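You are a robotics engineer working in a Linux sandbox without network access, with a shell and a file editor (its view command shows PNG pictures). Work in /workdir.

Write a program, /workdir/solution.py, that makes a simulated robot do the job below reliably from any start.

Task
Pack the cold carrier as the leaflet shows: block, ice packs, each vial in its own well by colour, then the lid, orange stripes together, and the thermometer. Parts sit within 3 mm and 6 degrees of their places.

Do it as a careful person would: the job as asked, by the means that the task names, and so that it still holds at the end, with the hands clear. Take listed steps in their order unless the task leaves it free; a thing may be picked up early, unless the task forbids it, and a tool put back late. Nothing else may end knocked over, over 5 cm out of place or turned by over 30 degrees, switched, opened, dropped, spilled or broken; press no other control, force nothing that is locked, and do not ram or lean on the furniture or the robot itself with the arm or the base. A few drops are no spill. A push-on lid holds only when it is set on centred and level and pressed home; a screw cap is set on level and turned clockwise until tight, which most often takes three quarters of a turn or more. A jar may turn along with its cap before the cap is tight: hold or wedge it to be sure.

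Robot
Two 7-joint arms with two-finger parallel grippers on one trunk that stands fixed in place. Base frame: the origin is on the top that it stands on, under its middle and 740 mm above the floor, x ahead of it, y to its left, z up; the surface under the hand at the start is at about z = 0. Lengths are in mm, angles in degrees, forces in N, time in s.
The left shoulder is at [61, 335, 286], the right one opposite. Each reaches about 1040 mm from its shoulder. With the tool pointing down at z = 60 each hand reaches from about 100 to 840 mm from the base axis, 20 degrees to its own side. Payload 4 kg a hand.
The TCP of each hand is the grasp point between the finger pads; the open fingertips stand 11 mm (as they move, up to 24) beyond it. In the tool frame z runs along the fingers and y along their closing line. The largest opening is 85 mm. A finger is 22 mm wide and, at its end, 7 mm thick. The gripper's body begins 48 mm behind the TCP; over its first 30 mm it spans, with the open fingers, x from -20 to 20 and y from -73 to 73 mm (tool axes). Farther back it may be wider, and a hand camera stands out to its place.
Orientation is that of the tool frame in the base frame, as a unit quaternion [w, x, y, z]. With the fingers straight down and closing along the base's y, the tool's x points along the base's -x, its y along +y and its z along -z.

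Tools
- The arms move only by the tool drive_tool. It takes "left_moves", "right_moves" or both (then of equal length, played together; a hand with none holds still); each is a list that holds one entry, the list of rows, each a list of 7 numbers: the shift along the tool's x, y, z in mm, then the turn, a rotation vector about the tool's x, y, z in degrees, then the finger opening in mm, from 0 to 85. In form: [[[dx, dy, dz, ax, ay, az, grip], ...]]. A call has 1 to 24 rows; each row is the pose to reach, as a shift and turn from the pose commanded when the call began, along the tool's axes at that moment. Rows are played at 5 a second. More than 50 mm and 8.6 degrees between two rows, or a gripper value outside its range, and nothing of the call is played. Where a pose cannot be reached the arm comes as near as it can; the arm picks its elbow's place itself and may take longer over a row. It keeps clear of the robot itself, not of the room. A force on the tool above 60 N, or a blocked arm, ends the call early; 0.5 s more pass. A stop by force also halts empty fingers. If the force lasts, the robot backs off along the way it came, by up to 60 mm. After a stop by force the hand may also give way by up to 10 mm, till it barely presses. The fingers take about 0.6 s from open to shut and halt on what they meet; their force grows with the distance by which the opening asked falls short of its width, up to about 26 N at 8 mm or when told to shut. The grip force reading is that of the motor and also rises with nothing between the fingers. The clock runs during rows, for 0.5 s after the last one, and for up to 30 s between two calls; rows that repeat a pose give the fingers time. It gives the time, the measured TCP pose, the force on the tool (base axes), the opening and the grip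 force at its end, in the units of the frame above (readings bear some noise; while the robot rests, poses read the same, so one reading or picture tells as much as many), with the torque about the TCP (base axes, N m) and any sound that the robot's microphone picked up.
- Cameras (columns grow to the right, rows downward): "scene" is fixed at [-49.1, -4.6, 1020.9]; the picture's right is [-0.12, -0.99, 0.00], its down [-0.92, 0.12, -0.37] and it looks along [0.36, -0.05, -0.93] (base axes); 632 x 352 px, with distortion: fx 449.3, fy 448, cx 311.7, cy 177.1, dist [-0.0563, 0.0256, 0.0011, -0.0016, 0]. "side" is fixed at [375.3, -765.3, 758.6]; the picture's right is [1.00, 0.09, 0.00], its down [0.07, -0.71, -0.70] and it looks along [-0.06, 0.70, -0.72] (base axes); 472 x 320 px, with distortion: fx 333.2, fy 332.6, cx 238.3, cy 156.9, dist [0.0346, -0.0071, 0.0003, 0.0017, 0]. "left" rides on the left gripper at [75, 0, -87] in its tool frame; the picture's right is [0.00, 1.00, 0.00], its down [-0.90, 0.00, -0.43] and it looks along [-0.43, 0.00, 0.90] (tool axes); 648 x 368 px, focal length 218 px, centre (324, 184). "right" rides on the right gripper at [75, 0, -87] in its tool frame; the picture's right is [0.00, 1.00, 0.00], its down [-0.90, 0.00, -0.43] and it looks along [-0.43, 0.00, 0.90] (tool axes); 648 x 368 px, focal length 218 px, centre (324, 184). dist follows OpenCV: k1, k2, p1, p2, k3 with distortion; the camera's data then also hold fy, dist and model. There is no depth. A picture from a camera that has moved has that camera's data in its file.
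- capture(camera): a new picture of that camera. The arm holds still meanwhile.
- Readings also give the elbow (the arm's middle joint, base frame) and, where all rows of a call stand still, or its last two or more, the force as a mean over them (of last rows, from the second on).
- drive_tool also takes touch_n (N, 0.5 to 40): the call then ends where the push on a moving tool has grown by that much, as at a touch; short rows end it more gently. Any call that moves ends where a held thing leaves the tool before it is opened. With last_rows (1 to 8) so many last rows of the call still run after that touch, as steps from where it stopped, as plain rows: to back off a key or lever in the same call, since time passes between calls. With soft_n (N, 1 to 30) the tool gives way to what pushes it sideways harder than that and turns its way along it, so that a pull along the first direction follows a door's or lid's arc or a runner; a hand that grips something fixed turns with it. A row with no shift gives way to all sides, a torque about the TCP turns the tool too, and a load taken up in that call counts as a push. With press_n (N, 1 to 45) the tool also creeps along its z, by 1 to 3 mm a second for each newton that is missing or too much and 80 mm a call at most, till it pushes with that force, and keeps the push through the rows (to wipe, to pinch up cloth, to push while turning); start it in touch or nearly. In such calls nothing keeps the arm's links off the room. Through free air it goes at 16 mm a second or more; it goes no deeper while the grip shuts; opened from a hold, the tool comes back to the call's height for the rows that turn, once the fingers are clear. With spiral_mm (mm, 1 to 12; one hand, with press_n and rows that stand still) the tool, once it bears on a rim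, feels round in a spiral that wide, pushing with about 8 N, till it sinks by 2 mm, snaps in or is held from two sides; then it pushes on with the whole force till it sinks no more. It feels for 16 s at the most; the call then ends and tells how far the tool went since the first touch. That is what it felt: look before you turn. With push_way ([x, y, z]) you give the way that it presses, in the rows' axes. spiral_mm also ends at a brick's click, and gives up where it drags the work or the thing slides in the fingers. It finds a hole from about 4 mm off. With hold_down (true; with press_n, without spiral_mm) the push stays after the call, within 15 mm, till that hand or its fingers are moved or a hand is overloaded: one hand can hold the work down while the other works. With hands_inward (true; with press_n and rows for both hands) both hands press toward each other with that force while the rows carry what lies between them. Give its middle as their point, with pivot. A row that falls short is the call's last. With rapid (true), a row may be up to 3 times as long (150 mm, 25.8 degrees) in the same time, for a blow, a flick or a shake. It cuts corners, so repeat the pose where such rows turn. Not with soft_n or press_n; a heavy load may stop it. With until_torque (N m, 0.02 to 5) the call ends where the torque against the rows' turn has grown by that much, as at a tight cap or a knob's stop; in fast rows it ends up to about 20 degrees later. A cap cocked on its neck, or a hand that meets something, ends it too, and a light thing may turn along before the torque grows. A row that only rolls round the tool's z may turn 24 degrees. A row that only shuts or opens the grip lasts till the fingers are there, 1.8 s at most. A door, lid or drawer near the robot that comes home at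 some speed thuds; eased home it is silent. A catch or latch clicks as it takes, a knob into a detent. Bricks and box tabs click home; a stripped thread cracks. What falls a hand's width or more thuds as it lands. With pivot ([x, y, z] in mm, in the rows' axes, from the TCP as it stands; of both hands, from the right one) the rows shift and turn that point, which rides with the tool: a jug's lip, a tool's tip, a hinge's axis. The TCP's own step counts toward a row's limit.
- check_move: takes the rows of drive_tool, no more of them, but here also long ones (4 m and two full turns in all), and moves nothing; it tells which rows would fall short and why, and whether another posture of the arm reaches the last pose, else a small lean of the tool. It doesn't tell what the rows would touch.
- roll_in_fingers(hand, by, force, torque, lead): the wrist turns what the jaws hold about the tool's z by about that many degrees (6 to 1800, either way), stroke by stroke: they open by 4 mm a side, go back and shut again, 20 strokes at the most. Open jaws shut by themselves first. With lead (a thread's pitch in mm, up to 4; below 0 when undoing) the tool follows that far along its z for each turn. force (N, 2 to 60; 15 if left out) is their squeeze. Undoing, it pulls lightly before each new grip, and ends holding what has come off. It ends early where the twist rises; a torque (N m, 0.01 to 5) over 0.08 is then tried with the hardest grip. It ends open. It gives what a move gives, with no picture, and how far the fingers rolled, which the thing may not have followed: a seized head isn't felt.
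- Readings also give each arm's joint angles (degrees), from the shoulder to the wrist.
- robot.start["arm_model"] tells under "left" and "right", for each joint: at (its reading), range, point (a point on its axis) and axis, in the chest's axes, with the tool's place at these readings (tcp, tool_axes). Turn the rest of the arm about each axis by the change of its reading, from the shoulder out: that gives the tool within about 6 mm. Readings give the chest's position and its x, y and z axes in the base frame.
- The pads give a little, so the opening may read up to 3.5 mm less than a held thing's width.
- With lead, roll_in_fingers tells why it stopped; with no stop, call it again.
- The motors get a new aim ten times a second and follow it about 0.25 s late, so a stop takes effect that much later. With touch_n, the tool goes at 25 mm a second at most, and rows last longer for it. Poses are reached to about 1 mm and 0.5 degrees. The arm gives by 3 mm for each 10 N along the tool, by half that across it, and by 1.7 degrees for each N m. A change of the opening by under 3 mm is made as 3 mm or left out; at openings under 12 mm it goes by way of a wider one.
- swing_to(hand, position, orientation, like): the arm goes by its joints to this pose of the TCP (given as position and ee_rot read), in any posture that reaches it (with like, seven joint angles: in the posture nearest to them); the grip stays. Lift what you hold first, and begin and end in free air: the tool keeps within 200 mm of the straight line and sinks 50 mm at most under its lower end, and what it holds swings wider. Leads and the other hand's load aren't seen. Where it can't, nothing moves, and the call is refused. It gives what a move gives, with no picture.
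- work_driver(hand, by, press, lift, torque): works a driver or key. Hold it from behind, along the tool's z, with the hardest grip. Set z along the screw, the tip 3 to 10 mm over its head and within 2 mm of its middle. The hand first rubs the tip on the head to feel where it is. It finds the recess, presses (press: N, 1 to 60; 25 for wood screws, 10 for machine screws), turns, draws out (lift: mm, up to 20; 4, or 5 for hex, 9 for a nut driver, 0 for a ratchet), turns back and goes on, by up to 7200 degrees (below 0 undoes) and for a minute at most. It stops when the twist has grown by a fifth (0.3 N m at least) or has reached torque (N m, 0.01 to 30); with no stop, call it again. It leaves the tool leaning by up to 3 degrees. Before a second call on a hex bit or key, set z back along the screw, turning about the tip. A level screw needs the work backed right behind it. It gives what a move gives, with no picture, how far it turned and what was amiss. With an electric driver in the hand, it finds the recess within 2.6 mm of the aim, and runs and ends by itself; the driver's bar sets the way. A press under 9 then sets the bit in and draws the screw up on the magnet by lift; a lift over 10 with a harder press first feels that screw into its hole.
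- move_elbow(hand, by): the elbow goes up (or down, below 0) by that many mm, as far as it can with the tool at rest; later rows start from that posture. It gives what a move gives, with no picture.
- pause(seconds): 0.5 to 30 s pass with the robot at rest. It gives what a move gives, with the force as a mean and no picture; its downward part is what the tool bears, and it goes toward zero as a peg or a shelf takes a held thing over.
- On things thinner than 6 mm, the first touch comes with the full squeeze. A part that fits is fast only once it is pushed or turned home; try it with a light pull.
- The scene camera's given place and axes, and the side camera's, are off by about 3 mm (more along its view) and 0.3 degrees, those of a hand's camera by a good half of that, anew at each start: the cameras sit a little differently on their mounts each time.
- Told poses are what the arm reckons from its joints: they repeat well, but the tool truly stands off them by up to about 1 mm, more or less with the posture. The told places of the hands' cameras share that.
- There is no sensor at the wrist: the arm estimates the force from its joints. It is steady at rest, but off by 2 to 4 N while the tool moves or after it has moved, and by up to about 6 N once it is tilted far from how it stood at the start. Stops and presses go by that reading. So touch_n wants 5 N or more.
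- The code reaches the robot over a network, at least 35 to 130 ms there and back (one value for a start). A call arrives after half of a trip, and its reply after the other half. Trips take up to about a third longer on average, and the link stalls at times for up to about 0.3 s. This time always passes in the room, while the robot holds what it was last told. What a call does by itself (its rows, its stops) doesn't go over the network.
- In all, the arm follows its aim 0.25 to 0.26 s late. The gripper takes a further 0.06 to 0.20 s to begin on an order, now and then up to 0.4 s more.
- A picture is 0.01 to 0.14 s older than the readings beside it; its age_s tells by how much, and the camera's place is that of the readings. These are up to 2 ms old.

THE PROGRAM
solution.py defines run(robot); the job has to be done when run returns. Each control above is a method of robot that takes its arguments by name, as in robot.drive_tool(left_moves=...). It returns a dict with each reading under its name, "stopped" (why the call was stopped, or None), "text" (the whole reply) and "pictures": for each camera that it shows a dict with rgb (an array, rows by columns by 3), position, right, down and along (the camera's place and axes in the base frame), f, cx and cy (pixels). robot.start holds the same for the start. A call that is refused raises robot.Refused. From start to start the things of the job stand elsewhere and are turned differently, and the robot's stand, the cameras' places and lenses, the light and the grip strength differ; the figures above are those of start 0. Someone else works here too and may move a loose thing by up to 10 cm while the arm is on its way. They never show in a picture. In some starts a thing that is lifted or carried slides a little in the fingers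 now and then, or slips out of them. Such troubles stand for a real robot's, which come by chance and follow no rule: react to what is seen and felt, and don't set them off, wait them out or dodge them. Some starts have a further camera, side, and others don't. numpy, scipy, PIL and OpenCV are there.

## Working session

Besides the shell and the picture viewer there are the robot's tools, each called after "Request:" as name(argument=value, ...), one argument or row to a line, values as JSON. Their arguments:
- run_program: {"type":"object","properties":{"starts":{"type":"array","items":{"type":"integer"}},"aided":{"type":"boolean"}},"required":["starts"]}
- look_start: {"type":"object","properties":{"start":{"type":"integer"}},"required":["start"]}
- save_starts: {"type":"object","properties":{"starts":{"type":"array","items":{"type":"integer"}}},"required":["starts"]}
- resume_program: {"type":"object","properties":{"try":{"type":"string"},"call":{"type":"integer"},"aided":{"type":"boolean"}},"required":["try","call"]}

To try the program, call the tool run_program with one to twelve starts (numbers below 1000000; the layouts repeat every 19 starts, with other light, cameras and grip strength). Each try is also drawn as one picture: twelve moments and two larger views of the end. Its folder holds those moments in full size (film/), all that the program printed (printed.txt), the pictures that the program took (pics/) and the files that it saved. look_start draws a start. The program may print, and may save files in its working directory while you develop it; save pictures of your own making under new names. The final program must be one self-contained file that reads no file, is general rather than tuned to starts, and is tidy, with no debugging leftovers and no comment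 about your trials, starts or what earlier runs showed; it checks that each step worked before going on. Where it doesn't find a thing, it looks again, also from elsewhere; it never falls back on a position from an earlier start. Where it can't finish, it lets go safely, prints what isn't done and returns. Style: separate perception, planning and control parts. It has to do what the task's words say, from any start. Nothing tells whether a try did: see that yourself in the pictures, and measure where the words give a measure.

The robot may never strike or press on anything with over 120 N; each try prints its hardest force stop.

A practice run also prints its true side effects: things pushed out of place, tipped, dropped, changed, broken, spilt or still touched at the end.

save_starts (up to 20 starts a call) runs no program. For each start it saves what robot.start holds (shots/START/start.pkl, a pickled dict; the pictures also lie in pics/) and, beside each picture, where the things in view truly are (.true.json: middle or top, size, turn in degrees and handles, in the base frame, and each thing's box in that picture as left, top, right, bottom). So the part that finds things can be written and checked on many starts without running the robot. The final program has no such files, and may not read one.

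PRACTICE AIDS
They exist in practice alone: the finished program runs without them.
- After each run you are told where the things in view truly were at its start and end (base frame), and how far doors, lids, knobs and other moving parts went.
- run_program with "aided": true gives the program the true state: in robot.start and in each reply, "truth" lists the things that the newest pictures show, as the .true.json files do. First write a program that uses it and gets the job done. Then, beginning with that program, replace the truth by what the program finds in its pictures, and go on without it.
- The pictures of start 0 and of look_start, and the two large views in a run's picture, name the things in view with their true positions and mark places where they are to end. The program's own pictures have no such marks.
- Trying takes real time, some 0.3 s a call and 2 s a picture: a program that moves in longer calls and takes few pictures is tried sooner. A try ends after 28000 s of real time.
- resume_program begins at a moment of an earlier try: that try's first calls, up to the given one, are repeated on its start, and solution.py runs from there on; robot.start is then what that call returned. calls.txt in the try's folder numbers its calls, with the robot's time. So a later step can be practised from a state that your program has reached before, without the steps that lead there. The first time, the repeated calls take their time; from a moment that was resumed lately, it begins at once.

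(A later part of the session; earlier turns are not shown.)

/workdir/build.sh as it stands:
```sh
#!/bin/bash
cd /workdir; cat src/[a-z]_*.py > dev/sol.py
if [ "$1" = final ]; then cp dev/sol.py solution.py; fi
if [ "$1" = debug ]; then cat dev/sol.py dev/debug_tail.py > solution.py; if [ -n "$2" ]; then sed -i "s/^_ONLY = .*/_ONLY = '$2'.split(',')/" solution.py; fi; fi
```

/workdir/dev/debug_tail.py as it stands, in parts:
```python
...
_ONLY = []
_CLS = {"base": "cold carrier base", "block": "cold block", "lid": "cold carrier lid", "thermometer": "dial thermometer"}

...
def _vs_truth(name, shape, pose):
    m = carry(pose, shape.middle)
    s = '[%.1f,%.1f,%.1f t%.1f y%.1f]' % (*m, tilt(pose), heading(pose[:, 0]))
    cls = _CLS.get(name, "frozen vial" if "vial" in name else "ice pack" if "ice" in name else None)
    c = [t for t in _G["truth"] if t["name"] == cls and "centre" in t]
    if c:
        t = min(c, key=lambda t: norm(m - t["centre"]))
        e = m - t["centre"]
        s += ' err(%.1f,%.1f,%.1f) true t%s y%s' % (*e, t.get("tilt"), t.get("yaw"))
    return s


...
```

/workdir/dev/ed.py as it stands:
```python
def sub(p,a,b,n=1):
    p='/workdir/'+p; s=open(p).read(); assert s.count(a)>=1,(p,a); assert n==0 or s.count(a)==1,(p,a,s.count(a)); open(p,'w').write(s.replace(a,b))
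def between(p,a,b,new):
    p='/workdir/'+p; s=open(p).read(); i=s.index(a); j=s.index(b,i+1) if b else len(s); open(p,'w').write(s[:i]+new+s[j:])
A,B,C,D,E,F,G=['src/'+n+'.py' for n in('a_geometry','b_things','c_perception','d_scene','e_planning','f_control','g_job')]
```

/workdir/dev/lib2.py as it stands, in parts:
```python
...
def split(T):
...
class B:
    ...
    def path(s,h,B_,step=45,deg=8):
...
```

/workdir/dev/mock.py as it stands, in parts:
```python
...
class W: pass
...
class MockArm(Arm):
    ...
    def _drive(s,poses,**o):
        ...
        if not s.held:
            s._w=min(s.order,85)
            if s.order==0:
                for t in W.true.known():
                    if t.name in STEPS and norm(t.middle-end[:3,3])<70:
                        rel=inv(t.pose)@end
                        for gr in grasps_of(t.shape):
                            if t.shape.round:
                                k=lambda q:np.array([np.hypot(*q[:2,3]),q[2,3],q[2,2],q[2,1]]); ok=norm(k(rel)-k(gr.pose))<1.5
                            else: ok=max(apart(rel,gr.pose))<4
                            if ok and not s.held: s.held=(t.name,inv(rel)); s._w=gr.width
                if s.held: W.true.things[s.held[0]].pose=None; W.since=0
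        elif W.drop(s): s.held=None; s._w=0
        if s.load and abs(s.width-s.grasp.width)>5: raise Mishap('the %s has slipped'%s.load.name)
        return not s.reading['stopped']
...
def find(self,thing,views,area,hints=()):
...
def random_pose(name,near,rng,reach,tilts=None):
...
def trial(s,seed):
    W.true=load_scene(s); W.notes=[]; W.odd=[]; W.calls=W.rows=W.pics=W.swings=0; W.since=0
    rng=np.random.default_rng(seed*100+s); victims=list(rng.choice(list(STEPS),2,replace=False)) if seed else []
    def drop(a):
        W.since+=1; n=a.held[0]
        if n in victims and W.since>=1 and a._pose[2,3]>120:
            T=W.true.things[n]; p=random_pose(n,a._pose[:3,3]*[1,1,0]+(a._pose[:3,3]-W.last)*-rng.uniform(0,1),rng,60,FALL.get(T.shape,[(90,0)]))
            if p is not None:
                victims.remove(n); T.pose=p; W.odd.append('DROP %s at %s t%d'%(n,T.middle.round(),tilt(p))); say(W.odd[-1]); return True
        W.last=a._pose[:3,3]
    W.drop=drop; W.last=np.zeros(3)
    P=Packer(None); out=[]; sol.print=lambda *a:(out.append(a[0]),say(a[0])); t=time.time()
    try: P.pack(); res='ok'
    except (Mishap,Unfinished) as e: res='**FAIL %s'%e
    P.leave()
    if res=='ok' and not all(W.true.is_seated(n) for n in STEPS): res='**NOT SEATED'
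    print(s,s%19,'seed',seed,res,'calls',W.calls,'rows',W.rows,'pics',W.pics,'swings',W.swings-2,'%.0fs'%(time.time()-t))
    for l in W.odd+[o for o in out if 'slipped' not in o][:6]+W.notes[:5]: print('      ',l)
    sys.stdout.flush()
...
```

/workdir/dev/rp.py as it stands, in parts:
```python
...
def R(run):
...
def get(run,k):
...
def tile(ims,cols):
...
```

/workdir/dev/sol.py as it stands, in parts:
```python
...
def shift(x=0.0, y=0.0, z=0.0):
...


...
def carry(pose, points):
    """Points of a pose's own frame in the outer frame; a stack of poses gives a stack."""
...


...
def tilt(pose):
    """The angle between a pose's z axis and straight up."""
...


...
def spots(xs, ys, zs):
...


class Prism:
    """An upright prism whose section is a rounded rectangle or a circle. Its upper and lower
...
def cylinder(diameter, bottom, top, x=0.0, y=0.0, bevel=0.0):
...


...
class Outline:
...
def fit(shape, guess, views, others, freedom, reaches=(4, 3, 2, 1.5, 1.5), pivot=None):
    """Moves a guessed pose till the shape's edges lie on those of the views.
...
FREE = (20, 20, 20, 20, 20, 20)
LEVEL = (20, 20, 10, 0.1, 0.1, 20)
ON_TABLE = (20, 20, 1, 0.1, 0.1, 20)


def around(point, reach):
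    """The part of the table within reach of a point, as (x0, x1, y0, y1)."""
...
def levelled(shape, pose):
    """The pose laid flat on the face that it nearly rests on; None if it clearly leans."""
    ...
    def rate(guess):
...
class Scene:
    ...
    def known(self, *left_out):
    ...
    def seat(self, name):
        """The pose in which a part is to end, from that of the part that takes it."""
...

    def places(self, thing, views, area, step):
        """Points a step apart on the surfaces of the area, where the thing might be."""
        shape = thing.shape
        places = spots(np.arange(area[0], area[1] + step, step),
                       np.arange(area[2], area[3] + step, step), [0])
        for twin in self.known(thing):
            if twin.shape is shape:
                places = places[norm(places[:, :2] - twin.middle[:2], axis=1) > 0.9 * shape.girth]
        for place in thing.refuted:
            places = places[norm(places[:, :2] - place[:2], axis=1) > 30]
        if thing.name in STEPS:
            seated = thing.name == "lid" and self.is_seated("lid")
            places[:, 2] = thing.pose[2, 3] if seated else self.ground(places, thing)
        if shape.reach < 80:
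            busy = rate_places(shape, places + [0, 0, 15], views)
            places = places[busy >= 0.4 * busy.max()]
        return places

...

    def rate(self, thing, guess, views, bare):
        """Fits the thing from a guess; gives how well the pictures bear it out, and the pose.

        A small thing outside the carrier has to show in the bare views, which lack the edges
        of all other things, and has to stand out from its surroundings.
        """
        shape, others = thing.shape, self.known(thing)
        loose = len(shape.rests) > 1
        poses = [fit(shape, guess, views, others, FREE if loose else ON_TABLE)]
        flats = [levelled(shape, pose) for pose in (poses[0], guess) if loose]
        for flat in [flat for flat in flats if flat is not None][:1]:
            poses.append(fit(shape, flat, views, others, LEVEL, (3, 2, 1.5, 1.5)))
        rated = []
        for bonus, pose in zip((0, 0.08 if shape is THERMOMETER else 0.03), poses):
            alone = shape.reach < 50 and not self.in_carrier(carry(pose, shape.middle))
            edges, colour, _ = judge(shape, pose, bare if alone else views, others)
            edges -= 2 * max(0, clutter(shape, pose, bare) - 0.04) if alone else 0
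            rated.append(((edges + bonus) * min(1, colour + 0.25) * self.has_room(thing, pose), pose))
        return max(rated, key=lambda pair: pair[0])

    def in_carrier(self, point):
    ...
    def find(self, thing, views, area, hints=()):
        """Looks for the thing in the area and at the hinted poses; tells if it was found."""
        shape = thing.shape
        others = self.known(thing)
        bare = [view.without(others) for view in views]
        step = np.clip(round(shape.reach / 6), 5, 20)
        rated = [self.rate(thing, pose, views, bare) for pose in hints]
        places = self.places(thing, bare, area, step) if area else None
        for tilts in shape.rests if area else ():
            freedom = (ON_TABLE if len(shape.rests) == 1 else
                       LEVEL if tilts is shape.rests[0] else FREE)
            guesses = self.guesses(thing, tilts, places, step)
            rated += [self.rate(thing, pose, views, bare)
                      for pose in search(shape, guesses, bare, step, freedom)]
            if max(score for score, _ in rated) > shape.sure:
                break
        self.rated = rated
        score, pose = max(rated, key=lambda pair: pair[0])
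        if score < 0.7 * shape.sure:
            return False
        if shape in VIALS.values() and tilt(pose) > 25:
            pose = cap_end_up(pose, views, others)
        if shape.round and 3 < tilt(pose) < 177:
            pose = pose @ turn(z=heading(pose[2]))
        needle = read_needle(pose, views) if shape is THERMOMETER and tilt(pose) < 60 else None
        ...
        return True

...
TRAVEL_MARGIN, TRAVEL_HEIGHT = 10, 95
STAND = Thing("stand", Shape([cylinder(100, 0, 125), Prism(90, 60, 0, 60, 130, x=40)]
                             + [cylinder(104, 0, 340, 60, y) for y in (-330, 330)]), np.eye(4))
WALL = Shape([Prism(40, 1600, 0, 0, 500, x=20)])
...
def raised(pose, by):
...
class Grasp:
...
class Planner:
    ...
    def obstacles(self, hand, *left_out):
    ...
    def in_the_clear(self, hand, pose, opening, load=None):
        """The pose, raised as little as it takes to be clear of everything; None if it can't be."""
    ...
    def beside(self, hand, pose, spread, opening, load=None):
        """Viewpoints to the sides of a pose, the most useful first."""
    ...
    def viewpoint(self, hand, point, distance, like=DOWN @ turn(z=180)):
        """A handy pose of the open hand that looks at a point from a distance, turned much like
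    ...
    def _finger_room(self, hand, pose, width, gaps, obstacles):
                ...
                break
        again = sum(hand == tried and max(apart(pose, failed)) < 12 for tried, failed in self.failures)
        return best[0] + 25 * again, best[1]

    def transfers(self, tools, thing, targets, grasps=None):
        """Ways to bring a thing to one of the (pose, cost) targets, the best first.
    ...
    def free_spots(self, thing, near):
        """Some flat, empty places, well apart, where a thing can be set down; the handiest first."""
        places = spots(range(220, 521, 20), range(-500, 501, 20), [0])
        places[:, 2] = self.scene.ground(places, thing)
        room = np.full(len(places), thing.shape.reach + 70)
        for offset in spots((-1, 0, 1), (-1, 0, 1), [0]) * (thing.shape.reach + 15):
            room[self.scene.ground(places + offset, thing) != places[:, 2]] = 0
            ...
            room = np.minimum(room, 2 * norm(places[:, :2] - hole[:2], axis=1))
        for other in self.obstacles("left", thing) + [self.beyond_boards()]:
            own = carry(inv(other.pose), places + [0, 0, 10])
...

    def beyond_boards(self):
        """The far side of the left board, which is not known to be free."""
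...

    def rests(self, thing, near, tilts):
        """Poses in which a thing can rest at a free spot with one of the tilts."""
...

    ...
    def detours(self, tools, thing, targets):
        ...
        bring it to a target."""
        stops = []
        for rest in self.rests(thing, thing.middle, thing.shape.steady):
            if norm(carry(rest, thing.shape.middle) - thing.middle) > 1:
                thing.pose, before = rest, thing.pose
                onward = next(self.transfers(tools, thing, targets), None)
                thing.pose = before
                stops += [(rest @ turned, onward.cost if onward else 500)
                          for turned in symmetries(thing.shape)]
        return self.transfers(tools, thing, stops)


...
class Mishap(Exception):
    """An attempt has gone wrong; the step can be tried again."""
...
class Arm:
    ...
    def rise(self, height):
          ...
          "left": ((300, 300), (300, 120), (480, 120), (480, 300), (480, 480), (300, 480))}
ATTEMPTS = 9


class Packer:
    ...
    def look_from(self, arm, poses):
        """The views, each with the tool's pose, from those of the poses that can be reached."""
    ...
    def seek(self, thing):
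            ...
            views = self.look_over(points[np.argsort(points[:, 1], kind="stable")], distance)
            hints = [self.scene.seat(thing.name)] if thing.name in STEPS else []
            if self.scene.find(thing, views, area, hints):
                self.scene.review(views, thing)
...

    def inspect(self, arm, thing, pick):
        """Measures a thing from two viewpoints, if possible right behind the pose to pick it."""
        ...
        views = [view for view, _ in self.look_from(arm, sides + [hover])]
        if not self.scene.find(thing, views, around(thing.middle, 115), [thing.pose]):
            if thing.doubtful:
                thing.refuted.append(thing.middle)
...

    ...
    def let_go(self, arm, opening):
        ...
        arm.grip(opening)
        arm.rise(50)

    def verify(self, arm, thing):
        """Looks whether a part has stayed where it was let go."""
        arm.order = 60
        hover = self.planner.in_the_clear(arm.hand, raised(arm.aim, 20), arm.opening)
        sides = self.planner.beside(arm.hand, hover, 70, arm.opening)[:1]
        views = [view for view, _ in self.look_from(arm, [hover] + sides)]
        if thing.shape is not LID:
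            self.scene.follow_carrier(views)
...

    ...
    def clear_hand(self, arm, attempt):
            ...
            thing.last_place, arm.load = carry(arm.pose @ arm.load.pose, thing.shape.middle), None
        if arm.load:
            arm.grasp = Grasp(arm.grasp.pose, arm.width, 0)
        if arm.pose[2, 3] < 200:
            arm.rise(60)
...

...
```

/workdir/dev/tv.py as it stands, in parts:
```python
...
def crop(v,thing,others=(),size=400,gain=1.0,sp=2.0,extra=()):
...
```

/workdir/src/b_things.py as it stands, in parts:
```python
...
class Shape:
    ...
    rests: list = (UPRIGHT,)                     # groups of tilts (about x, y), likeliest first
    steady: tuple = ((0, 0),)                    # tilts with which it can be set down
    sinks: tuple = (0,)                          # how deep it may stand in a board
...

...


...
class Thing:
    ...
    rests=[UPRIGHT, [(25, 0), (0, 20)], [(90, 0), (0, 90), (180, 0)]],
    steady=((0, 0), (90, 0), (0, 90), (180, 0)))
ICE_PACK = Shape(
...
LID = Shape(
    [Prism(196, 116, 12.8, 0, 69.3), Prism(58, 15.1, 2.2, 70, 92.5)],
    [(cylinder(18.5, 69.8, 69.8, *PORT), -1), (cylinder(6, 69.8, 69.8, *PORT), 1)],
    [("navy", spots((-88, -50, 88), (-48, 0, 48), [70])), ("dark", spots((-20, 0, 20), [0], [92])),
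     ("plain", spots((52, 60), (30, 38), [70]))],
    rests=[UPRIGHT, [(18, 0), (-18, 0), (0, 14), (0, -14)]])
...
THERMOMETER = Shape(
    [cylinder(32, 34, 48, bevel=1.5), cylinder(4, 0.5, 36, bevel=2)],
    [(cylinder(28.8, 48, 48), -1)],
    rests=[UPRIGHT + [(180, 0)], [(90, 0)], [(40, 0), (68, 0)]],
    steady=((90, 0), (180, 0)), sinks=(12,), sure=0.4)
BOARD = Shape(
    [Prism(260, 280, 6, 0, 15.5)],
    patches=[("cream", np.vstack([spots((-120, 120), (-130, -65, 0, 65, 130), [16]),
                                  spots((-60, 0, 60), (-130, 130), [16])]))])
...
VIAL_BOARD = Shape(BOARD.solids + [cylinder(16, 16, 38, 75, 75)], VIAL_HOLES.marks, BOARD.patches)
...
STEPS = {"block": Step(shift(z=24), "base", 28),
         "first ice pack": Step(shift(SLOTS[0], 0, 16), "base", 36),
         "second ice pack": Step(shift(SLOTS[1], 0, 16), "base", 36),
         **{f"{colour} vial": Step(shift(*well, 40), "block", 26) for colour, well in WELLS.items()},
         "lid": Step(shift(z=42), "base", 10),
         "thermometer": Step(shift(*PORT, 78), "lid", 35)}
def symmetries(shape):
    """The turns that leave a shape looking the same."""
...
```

View /workdir/view/a.png

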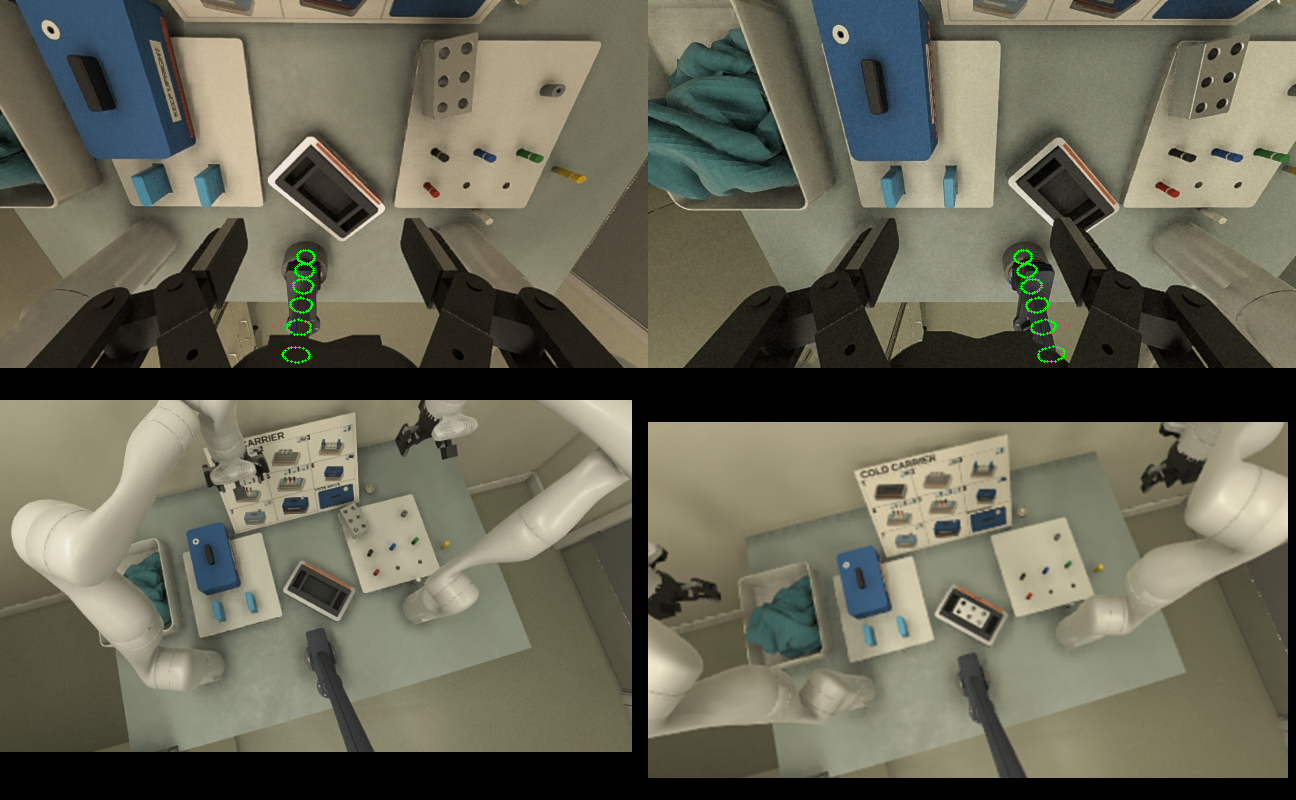

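```bash
cd /workdir/dev; python3 - <<'E'
from ed import *
sub(E,'''Shape([cylinder(100, 0, 125), Prism(90, 60, 0, 60, 130, x=40)]
                             + [cylinder(104, 0, 340, 60, y) for y in (-330, 330)]), np.eye(4))''',
'''Shape([cylinder(100, 0, 125), cylinder(76, 0, 800), Prism(90, 60, 0, 60, 130, x=40)]
                             + [cylinder(104, 0, 340, 60, y) for y in (-330, 330)]), np.eye(4))''')
sub(E,'''        places = spots(range(220, 521, 20), range(-500, 501, 20), [0])
        places[:, 2] = self.scene.ground(places, thing)
        room = np.full(len(places), thing.shape.reach + 70)
''','''        boards = [other.middle[1] for other in self.scene.known() if other.shape in (BOARD, VIAL_BOARD)]
        places = spots(range(220, 521, 20), range(-500, 501, 20), [0])
        places[:, 2] = self.scene.ground(places, thing)
        room = np.minimum(max(boards + [160]) + 140 - places[:, 1], thing.shape.reach + 70)
''')
sub(E,'self.obstacles("left", thing) + [self.beyond_boards()]:','self.obstacles("left", thing):')
between(E,'    def beyond_boards','    def rests','')
sub(E,'''        """Some flat, empty places, well apart, where a thing can be set down; the handiest first."""''',
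'''        """Some flat, empty places, well apart, where a thing can be set down; the handiest first.

        The table beyond the left board is not known to be free.
        """''')
sub(E,'''        again = sum(hand == tried''','''        if best[0] < np.inf and self.in_the_clear(hand, raised(pose, 25), best[1]) is None:
            return np.inf, width
        again = sum(hand == tried''')
# rest heights
sub(D,'''            poses.append(fit(shape, flat, views, others, LEVEL, (3, 2, 1.5, 1.5)))
''','''            poses.append(fit(shape, flat, views, others, LEVEL, (3, 2, 1.5, 1.5)))
            sink = self.way_to_rest(thing, poses[-1])
            if shape.reach < 50 and abs(sink) < 7:
                poses[-1] = fit(shape, shift(z=-sink) @ poses[-1], views, others, RESTING, (3, 2, 1.5, 1.5))
''')
sub(D,'ON_TABLE = (20, 20, 1, 0.1, 0.1, 20)\n','ON_TABLE = (20, 20, 1, 0.1, 0.1, 20)\nRESTING = (20, 20, 0.15, 0.1, 0.1, 20)\n')
sub(D,'''    def places(self, thing, views, area, step):''','''    def way_to_rest(self, thing, pose):
        """How far a level pose is above the nearest height at which the thing can rest there."""
        shape, middle = thing.shape, carry(pose, thing.shape.middle)
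        ground = self.ground(middle[None], thing)[0]
        if 45 < tilt(pose) < 135:
            return carry(pose, shape.skin)[:, 2].min() - ground
        feet = [ground] + [ground - sink for sink in shape.sinks if ground > 10]
        if thing.name in STEPS and self.in_carrier(middle):
            feet.append(self.seat(thing.name)[2, 3])
        return min(middle[2] - shape.middle[2] - np.array(feet), key=abs)

    def places(self, thing, views, area, step):''')
sub(D,'''        rated = [self.rate(thing, pose, views, bare) for pose in hints]
''','''        rated = [(1.1 * score, pose) for score, pose in
                 (self.rate(thing, hint, views, bare) for hint in hints)]
''')
between(G,'    def inspect(self','        if not self.scene.find(thing, views, around(thing.middle, 115), [thing.pose]):\n            if thing.doubtful','''    def close_viewpoints(self, arm, thing, holding):
        """Two poses to look at a thing from, the first if possible right behind one that holds it."""
        distance = 140 if thing.doubtful else 70
        hover = None
        if tilt(holding) > 158:
            hover = self.planner.in_the_clear(arm.hand, holding @ shift(z=-distance), arm.opening)
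        if hover is None:
            hover = self.planner.viewpoint(arm.hand, thing.middle, distance + 25, holding)
        if hover is None:
            self.planner.failures.append((arm.hand, holding))
            raise Mishap(f"there is no room to look at the {thing.name}")
        return [hover] + self.planner.beside(arm.hand, hover, 70, arm.opening)[:1]

    def inspect(self, arm, thing, pick):
        """Measures a thing from nearby, and ends near the pose to pick it."""
        views = [view for view, _ in self.look_from(arm, self.close_viewpoints(arm, thing, pick)[::-1])]
''')
between(G,'    def verify(self','        if thing.shape is not LID:','''    def verify(self, arm, thing):
        """Looks whether a part has stayed where it was let go."""
        arm.order, thing.doubtful = 60, False
        poses = self.close_viewpoints(arm, thing, raised(arm.aim, -BACK_OFF))
        views = [view for view, _ in self.look_from(arm, poses)]
''')
sub(G,'        arm.rise(50)\n','        arm.rise(BACK_OFF)\n')
sub(G,'ATTEMPTS = 9\n','ATTEMPTS = 9\nBACK_OFF = 50\n')
sub(G,'''        if arm.load:
            arm.grasp = Grasp(arm.grasp.pose, arm.width, 0)
        if arm.pose''','''        if arm.load:
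            arm.grasp = Grasp(arm.grasp.pose, arm.width, 0)
        if arm.pose''')
sub('dev/mock.py','q[2,3],q[2,2],q[2,1]])','q[2,3],20*q[2,2],20*q[2,1],20*q[2,0]])')
sub('dev/mock.py',"""    for l in W.odd+[o for o in out if 'slipped' not in o][:6]+W.notes[:5]: print('      ',l)""","""    for l in ([o for o in W.odd if 'DROP' in o][-1:]+W.odd[-2:] if res!='ok' else [])+[o for o in out if 'slipped' not in o][:2]+W.notes[:1]: print('      ',l)""")
sub('dev/mock.py',"p=random_pose(n,a._pose[:3,3]*[1,1,0]+(a._pose[:3,3]-W.last)*-rng.uniform(0,1),rng,60,","p=random_pose(n,a._pose[:3,3]*[1,1,0]+(a._pose[:3,3]-W.last)*-(1 if rng.uniform()<.7 else rng.uniform(0,1)),rng,80,")
sub('dev/mock.py',"W.true.things[s.held[0]].pose=None; W.since=0","W.true.things[s.held[0]].pose=None; W.since=0; W.last=end[:3,3]")
E
cd ..; ./build.sh debug; cd dev; export OMP_NUM_THREADS=1;  python3 rp.py 016_start2 65 71 72 75 76; cat th1.py | head -30
```

```text
65 thermometer True 0.53 [4.0000e-01 1.0000e+00 4.2355e+02] [4.0000e-01 1.0000e+00 4.2355e+02]
71 thermometer True 0.63 [  0.5    1.   231.47] [2.2000e-01 1.0000e+00 2.3147e+02]
72 thermometer True 0.64 [  0.5    1.   233.67] [2.3000e-01 1.0000e+00 2.3367e+02]
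75 thermometer True 0.38 [3.0000e-01 1.0000e+00 5.3031e+02] [3.0000e-01 1.0000e+00 5.3031e+02]
76 thermometer True 0.49 [3.7000e-01 1.0000e+00 4.2154e+02] [3.7000e-01 1.0000e+00 4.2154e+02]
"""Replays all thermometer finds/loads of the runs given."""
from rp import *
for pat in sys.argv[1:]:
  for d in sorted(glob.glob('/workdir/runs/%s*'%pat)):
    if not os.path.exists(d+'/rec.pkl'): continue
    run,rec=R(os.path.basename(d)); n=0
    for k,r in enumerate(rec):
        if r['name']!='thermometer' or r['kind']!='find': continue
        n+=1
        if n>5: break
        r,V,S=get(run,k); th=S.things['thermometer']
        tr=[t for t in r['truth'] if t['name']=='dial thermometer']
        if not tr: continue
        ok=S.find(th,V,r['area'],r['hints']); sc,p=max(S.rated,key=lambda q:q[0]); m=carry(p,THERMOMETER.middle)
        other=max([s for s,q in S.rated if norm(carry(q,THERMOMETER.middle)-m)>5] or [0])
        print(run,k,len(V),'%.2f/%.2f'%(sc,other),'err',(carry(p,np.array([0,0,24.]))-tr[0]['centre']).round(1),'tilt %.0f'%tilt(p),tr[0]['tilt'])
```

```bash
cd /workdir/dev; cat > fe.py <<'E'
"""Replays the close finds of small things in runs; prints outliers and rms by kind."""
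from rp import *
import collections
CLS={"base":"cold carrier base","block":"cold block","lid":"cold carrier lid","thermometer":"dial thermometer"}
st=collections.defaultdict(list); only=os.environ.get('ONLY','vial,ice,therm').split(',')
for pat in sys.argv[1:]:
  for d in sorted(glob.glob('/workdir/runs/%s*'%pat)):
    if not os.path.exists(d+'/rec.pkl'): continue
    run,rec=R(os.path.basename(d))
    for k,r in enumerate(rec):
        if r['kind']!='find' or len(r['views'])>5 or not any(o in r['name'] for o in only): continue
        n=r['name']; cls=CLS.get(n,'frozen vial' if 'vial' in n else 'ice pack')
        tr=[t for t in r['truth'] if t['name']==cls and 'centre' in t]
        if not tr: continue
        r,V,S=get(run,k); th=S.things[n]
        ok=S.find(th,V,r['area'],r['hints']); sc,p=max(S.rated,key=lambda q:q[0])
        if ok: p=th.pose
        m=carry(p,np.array([0,0,{'frozen vial':25,'ice pack':33,'dial thermometer':24}.get(cls,th.shape.middle[2])]))
        t=min(tr,key=lambda t:norm(m-t['centre'])); e=m-t['centre']; st[cls].append(e)
        if norm(e)>2.6 or not ok or th.doubtful: print(run,k,n,len(V),ok,'%.2f'%sc,'err',e.round(1),'tilt %.0f'%tilt(p),t.get('tilt'),flush=True)
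for c,e in st.items(): e=np.array(e); e=e[norm(e,axis=1)<6]; print(c,len(e),'rms',np.sqrt((e**2).mean(0)).round(2))
E
export OMP_NUM_THREADS=1 OPENBLAS_NUM_THREADS=1; (python3 fe.py 014 015 > /tmp/f1.txt 2>&1 &); python3 fe.py 016; cat /tmp/f1.txt
```

```text
016_start2 40 white vial 2 True 0.54 err [-0.6 -1.1  2.8] tilt 99 89
016_start2 73 thermometer 2 True 0.50 err [ 1.7 -2.1 31. ] tilt 170 0
016_start2 74 thermometer 2 True 0.46 err [ 2.4 -0.  32.4] tilt 171 0
016_start2 75 thermometer 2 True 0.38 err [-0.6 -0.  -0.5] tilt 90 90
ice pack 17 rms [0.53 0.77 0.78]
frozen vial 37 rms [0.63 0.87 0.74]
dial thermometer 12 rms [0.85 0.74 0.63]
015_start9 19 thermometer 2 True 0.29 err [ 0.4 -0.1  0.5] tilt 180 180
015_start9 21 thermometer 2 True 0.32 err [-0.1 -0.9  0.4] tilt 180 180
015_start9 23 thermometer 2 True 0.31 err [ 0.7 -0.4  0.5] tilt 180 180
015_start9 25 thermometer 2 False 0.27 err [-0.1 -1.1  0.5] tilt 180 180
015_start9 27 thermometer 2 True 0.30 err [-112.7  -69.5    6.1] tilt 90 180
015_start9 29 thermometer 2 True 0.29 err [ 0.4 -0.5  0.5] tilt 180 180
015_start9 31 thermometer 2 True 0.31 err [-0.1 -0.7  0.5] tilt 180 180
```

```bash
cd /workdir/dev; python3 - <<'E'
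from ed import *
sub(D,'''        for bonus, pose in zip((0, 0.08 if shape is THERMOMETER else 0.03), poses):
''','''        surely_level = shape is THERMOMETER or tilt(poses[-1]) > 45
        for bonus, pose in zip((0, 0.08 if surely_level else 0.03), poses):
''')
sub(D,'''        rated = [(1.1 * score, pose) for score, pose in
                 (self.rate(thing, hint, views, bare) for hint in hints)]
''','''        rated = [(1.1 * score, pose) for score, pose in
                 (self.rate(thing, hint, views, bare) for hint in hints)]
        if area and thing.name in STEPS and self.things["base"].pose is not None:
            x, y = self.seat(thing.name)[:2, 3]
            if area[0] < x < area[1] and area[2] < y < area[3]:
                rated.append(self.rate(thing, self.seat(thing.name), views, bare))
''')
sub(G,'''            hints = [self.scene.seat(thing.name)] if thing.name in STEPS else []
            if self.scene.find(thing, views, area, hints):''','''            if self.scene.find(thing, views, area):''')
E
cd ..; ./build.sh debug; cd dev; export OMP_NUM_THREADS=1 OPENBLAS_NUM_THREADS=1; ONLY=therm,white python3 fe.py 016_start2;  (timeout 900 python3 mock.py "[0]" "range(59,78)" > /tmp/m0.txt 2>&1 &) ; timeout 500 python3 mock.py "[1]" "range(59,78)" > /tmp/m1.txt 2>&1; grep -v " ok calls" /tmp/m0.txt | cut -c1-140; cut -c1-140 /tmp/m1.txt
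```

```text
016_start2 73 thermometer 2 True 0.62 err [-3.8  0.7 -1.7] tilt 12 0
016_start2 74 thermometer 2 True 0.60 err [-3.6 -6.8 -1.6] tilt 16 0
016_start2 75 thermometer 2 True 0.38 err [-0.6 -0.  -0.5] tilt 90 90
frozen vial 3 rms [1.39 0.95 0.06]
dial thermometer 10 rms [1.5  0.78 0.82]
59 2 seed 1 ok calls 292 rows 2136 pics 124 swings 0 63s
60 3 seed 1 ok calls 300 rows 2134 pics 113 swings 0 45s
61 4 seed 1 ok calls 251 rows 1753 pics 103 swings 0 53s
62 5 seed 1 ok calls 249 rows 1659 pics 103 swings 0 36s
63 6 seed 1 ok calls 265 rows 1890 pics 105 swings 0 72s
64 7 seed 1 **FAIL the block won't go in calls 133 rows 1189 pics 34 swings 0 13s
       DROP block at [ 407. -253.   42.] t90
       block l c700 (265,-40,57 l45 y0)>(240,-49,51 l45 y90)
       block l c698 (240,-49,51 l45 y90)>(265,-40,57 l45 y0)
65 8 seed 1 ok calls 276 rows 1887 pics 119 swings 0 30s
66 9 seed 1 ok calls 273 rows 2085 pics 106 swings 0 33s
67 10 seed 1 ok calls 286 rows 2030 pics 111 swings 0 58s
68 11 seed 1 ok calls 284 rows 2004 pics 111 swings 0 44s
69 12 seed 1 ok calls 252 rows 1707 pics 113 swings 0 16s
```

```bash
cd /workdir/dev; export OMP_NUM_THREADS=1; cat > t1.py <<'E'
from rp import *
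ims=[]
for k in (73,74):
    r,V,S=get('016_start2',k); th=S.things['thermometer']; S.find(th,V,r['area'],r['hints'])
    for sc,p in sorted(S.rated,key=lambda q:-q[0])[:4]: print(k,round(sc,2),carry(p,np.array([0,0,41.])).round(1),round(tilt(p)))
    print('seat',carry(S.seat('thermometer'),np.array([0,0,41.])).round(1),S.rated[1][0])
    for v in V: ims+=[crop(v,th,S.known(th),300),crop(v,Thing('t',THERMOMETER,S.seat('thermometer')),S.known(th),300)]
cv2.imwrite('/workdir/view/a.png',tile(ims,4))
E
python3 t1.py; cat /tmp/m0.txt | wc -l
```

```text
73 0.62 [478.4 225.4 116.9] 12
73 0.5 [478.4 225.5 116.3] 170
73 0.45 [478.4 225.6 116.1] 171
73 0.34 [483.4 222.3 128.4] 8
seat [479.2 225.1 118.6] 0.620596829926874
74 0.6 [478.3 222.9 116.7] 16
74 0.46 [478.7 225.3 117.7] 171
74 0.22 [481.3 220.3 118.4] 180
74 0.2 [477.1 227.8 127.1] 180
seat [479.2 225.1 118.6] 0.6037120455794879
19
```

View /workdir/view/a.png

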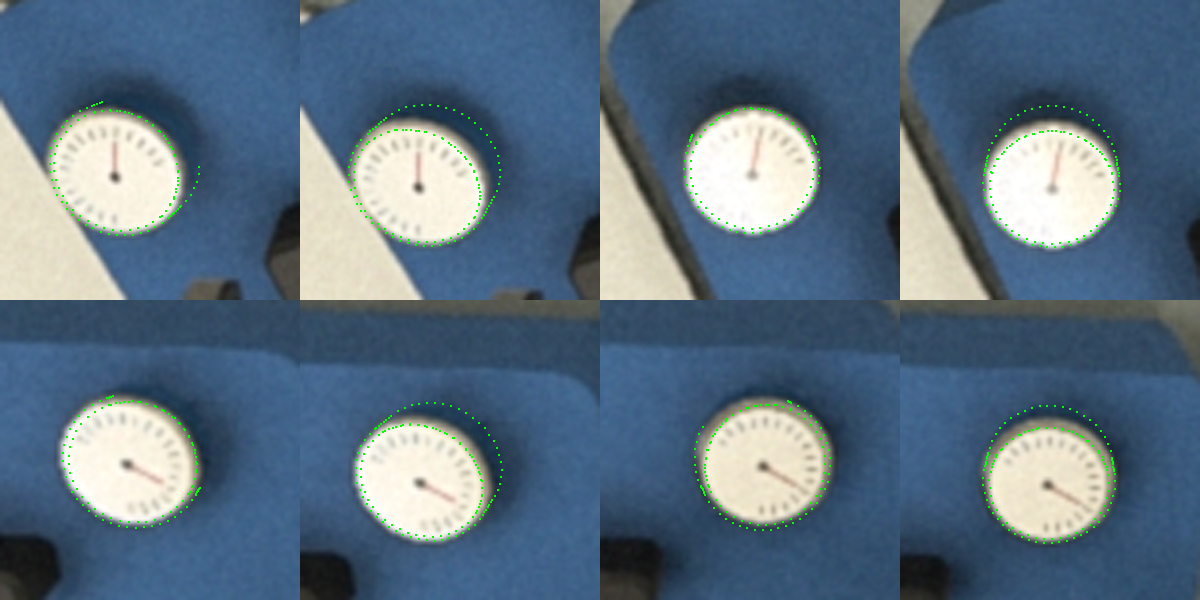

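```bash
cd /workdir/dev; python3 - <<'E'
from ed import *
between(D,'''        shape, others = thing.shape, self.known(thing)
        loose =''','''            alone = shape.reach''','''        shape, others, rated = thing.shape, self.known(thing), []
        for bonus, pose in self.fits(thing, guess, views):
''')
sub(D,'''    def rate(self, thing, guess, views, bare):''','''    def fits(self, thing, guess, views):
        """Fits the thing freely and as resting level; gives each pose with its head start."""
        shape, others = thing.shape, self.known(thing)
        if len(shape.rests) == 1:
            return [(0, fit(shape, guess, views, others, ON_TABLE))]
        free = fit(shape, guess, views, others, FREE)
        flats = [flat for flat in (levelled(shape, free), levelled(shape, guess)) if flat is not None]
        if not flats:
            return [(0, free)]
        level = fit(shape, flats[0], views, others, LEVEL, (3, 2, 1.5, 1.5))
        sink = self.way_to_rest(thing, level)
        if shape.reach < 50 and abs(sink) < 7:
            level = fit(shape, shift(z=-sink) @ level, views, others, RESTING, (3, 2, 1.5, 1.5))
        if shape is THERMOMETER and abs(free[2, 2]) > 0.9:  # its mirroring side feigns a lean
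            return [(0.08, level)]
        return [(0, free), (0.08 if tilt(level) > 45 else 0.03, level)]

    def rate(self, thing, guess, views, bare):''')
between(E,'''        stops = []
        for rest in self.rests(thing, thing.middle''','''        return self.transfers(tools, thing, stops)''','''        stops = []
        for rank, tilts in enumerate(thing.shape.steady):
            for rest in self.rests(thing, thing.middle, [tilts]):
                thing.pose, before = rest, thing.pose
                onward = next(self.transfers(tools, thing, targets), None)
                thing.pose = before
                stops += [(rest @ turned, onward.cost if onward else 500 + 200 * rank)
                          for turned in symmetries(thing.shape)]
''')
sub(B,'steady=((0, 0), (90, 0), (0, 90), (180, 0)))','steady=((0, 0), (0, 90), (90, 0), (180, 0)))')
sub(B,'# tilts with which it can be set down','# tilts in which to set it down, best first')
E
cd ..; ./build.sh debug; cd dev; export OMP_NUM_THREADS=1 OPENBLAS_NUM_THREADS=1; ONLY=therm python3 fe.py 016_start2 014 015_start1; (timeout 1500 python3 mock.py "[1]" "[64,70,71,72,73,74,75,76,77]" > /tmp/m1.txt 2>&1 &)
```

```text
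016_start2 75 thermometer 2 True 0.38 err [-0.6 -0.  -0.5] tilt 90 90
dial thermometer 18 rms [0.77 0.82 0.79]
```

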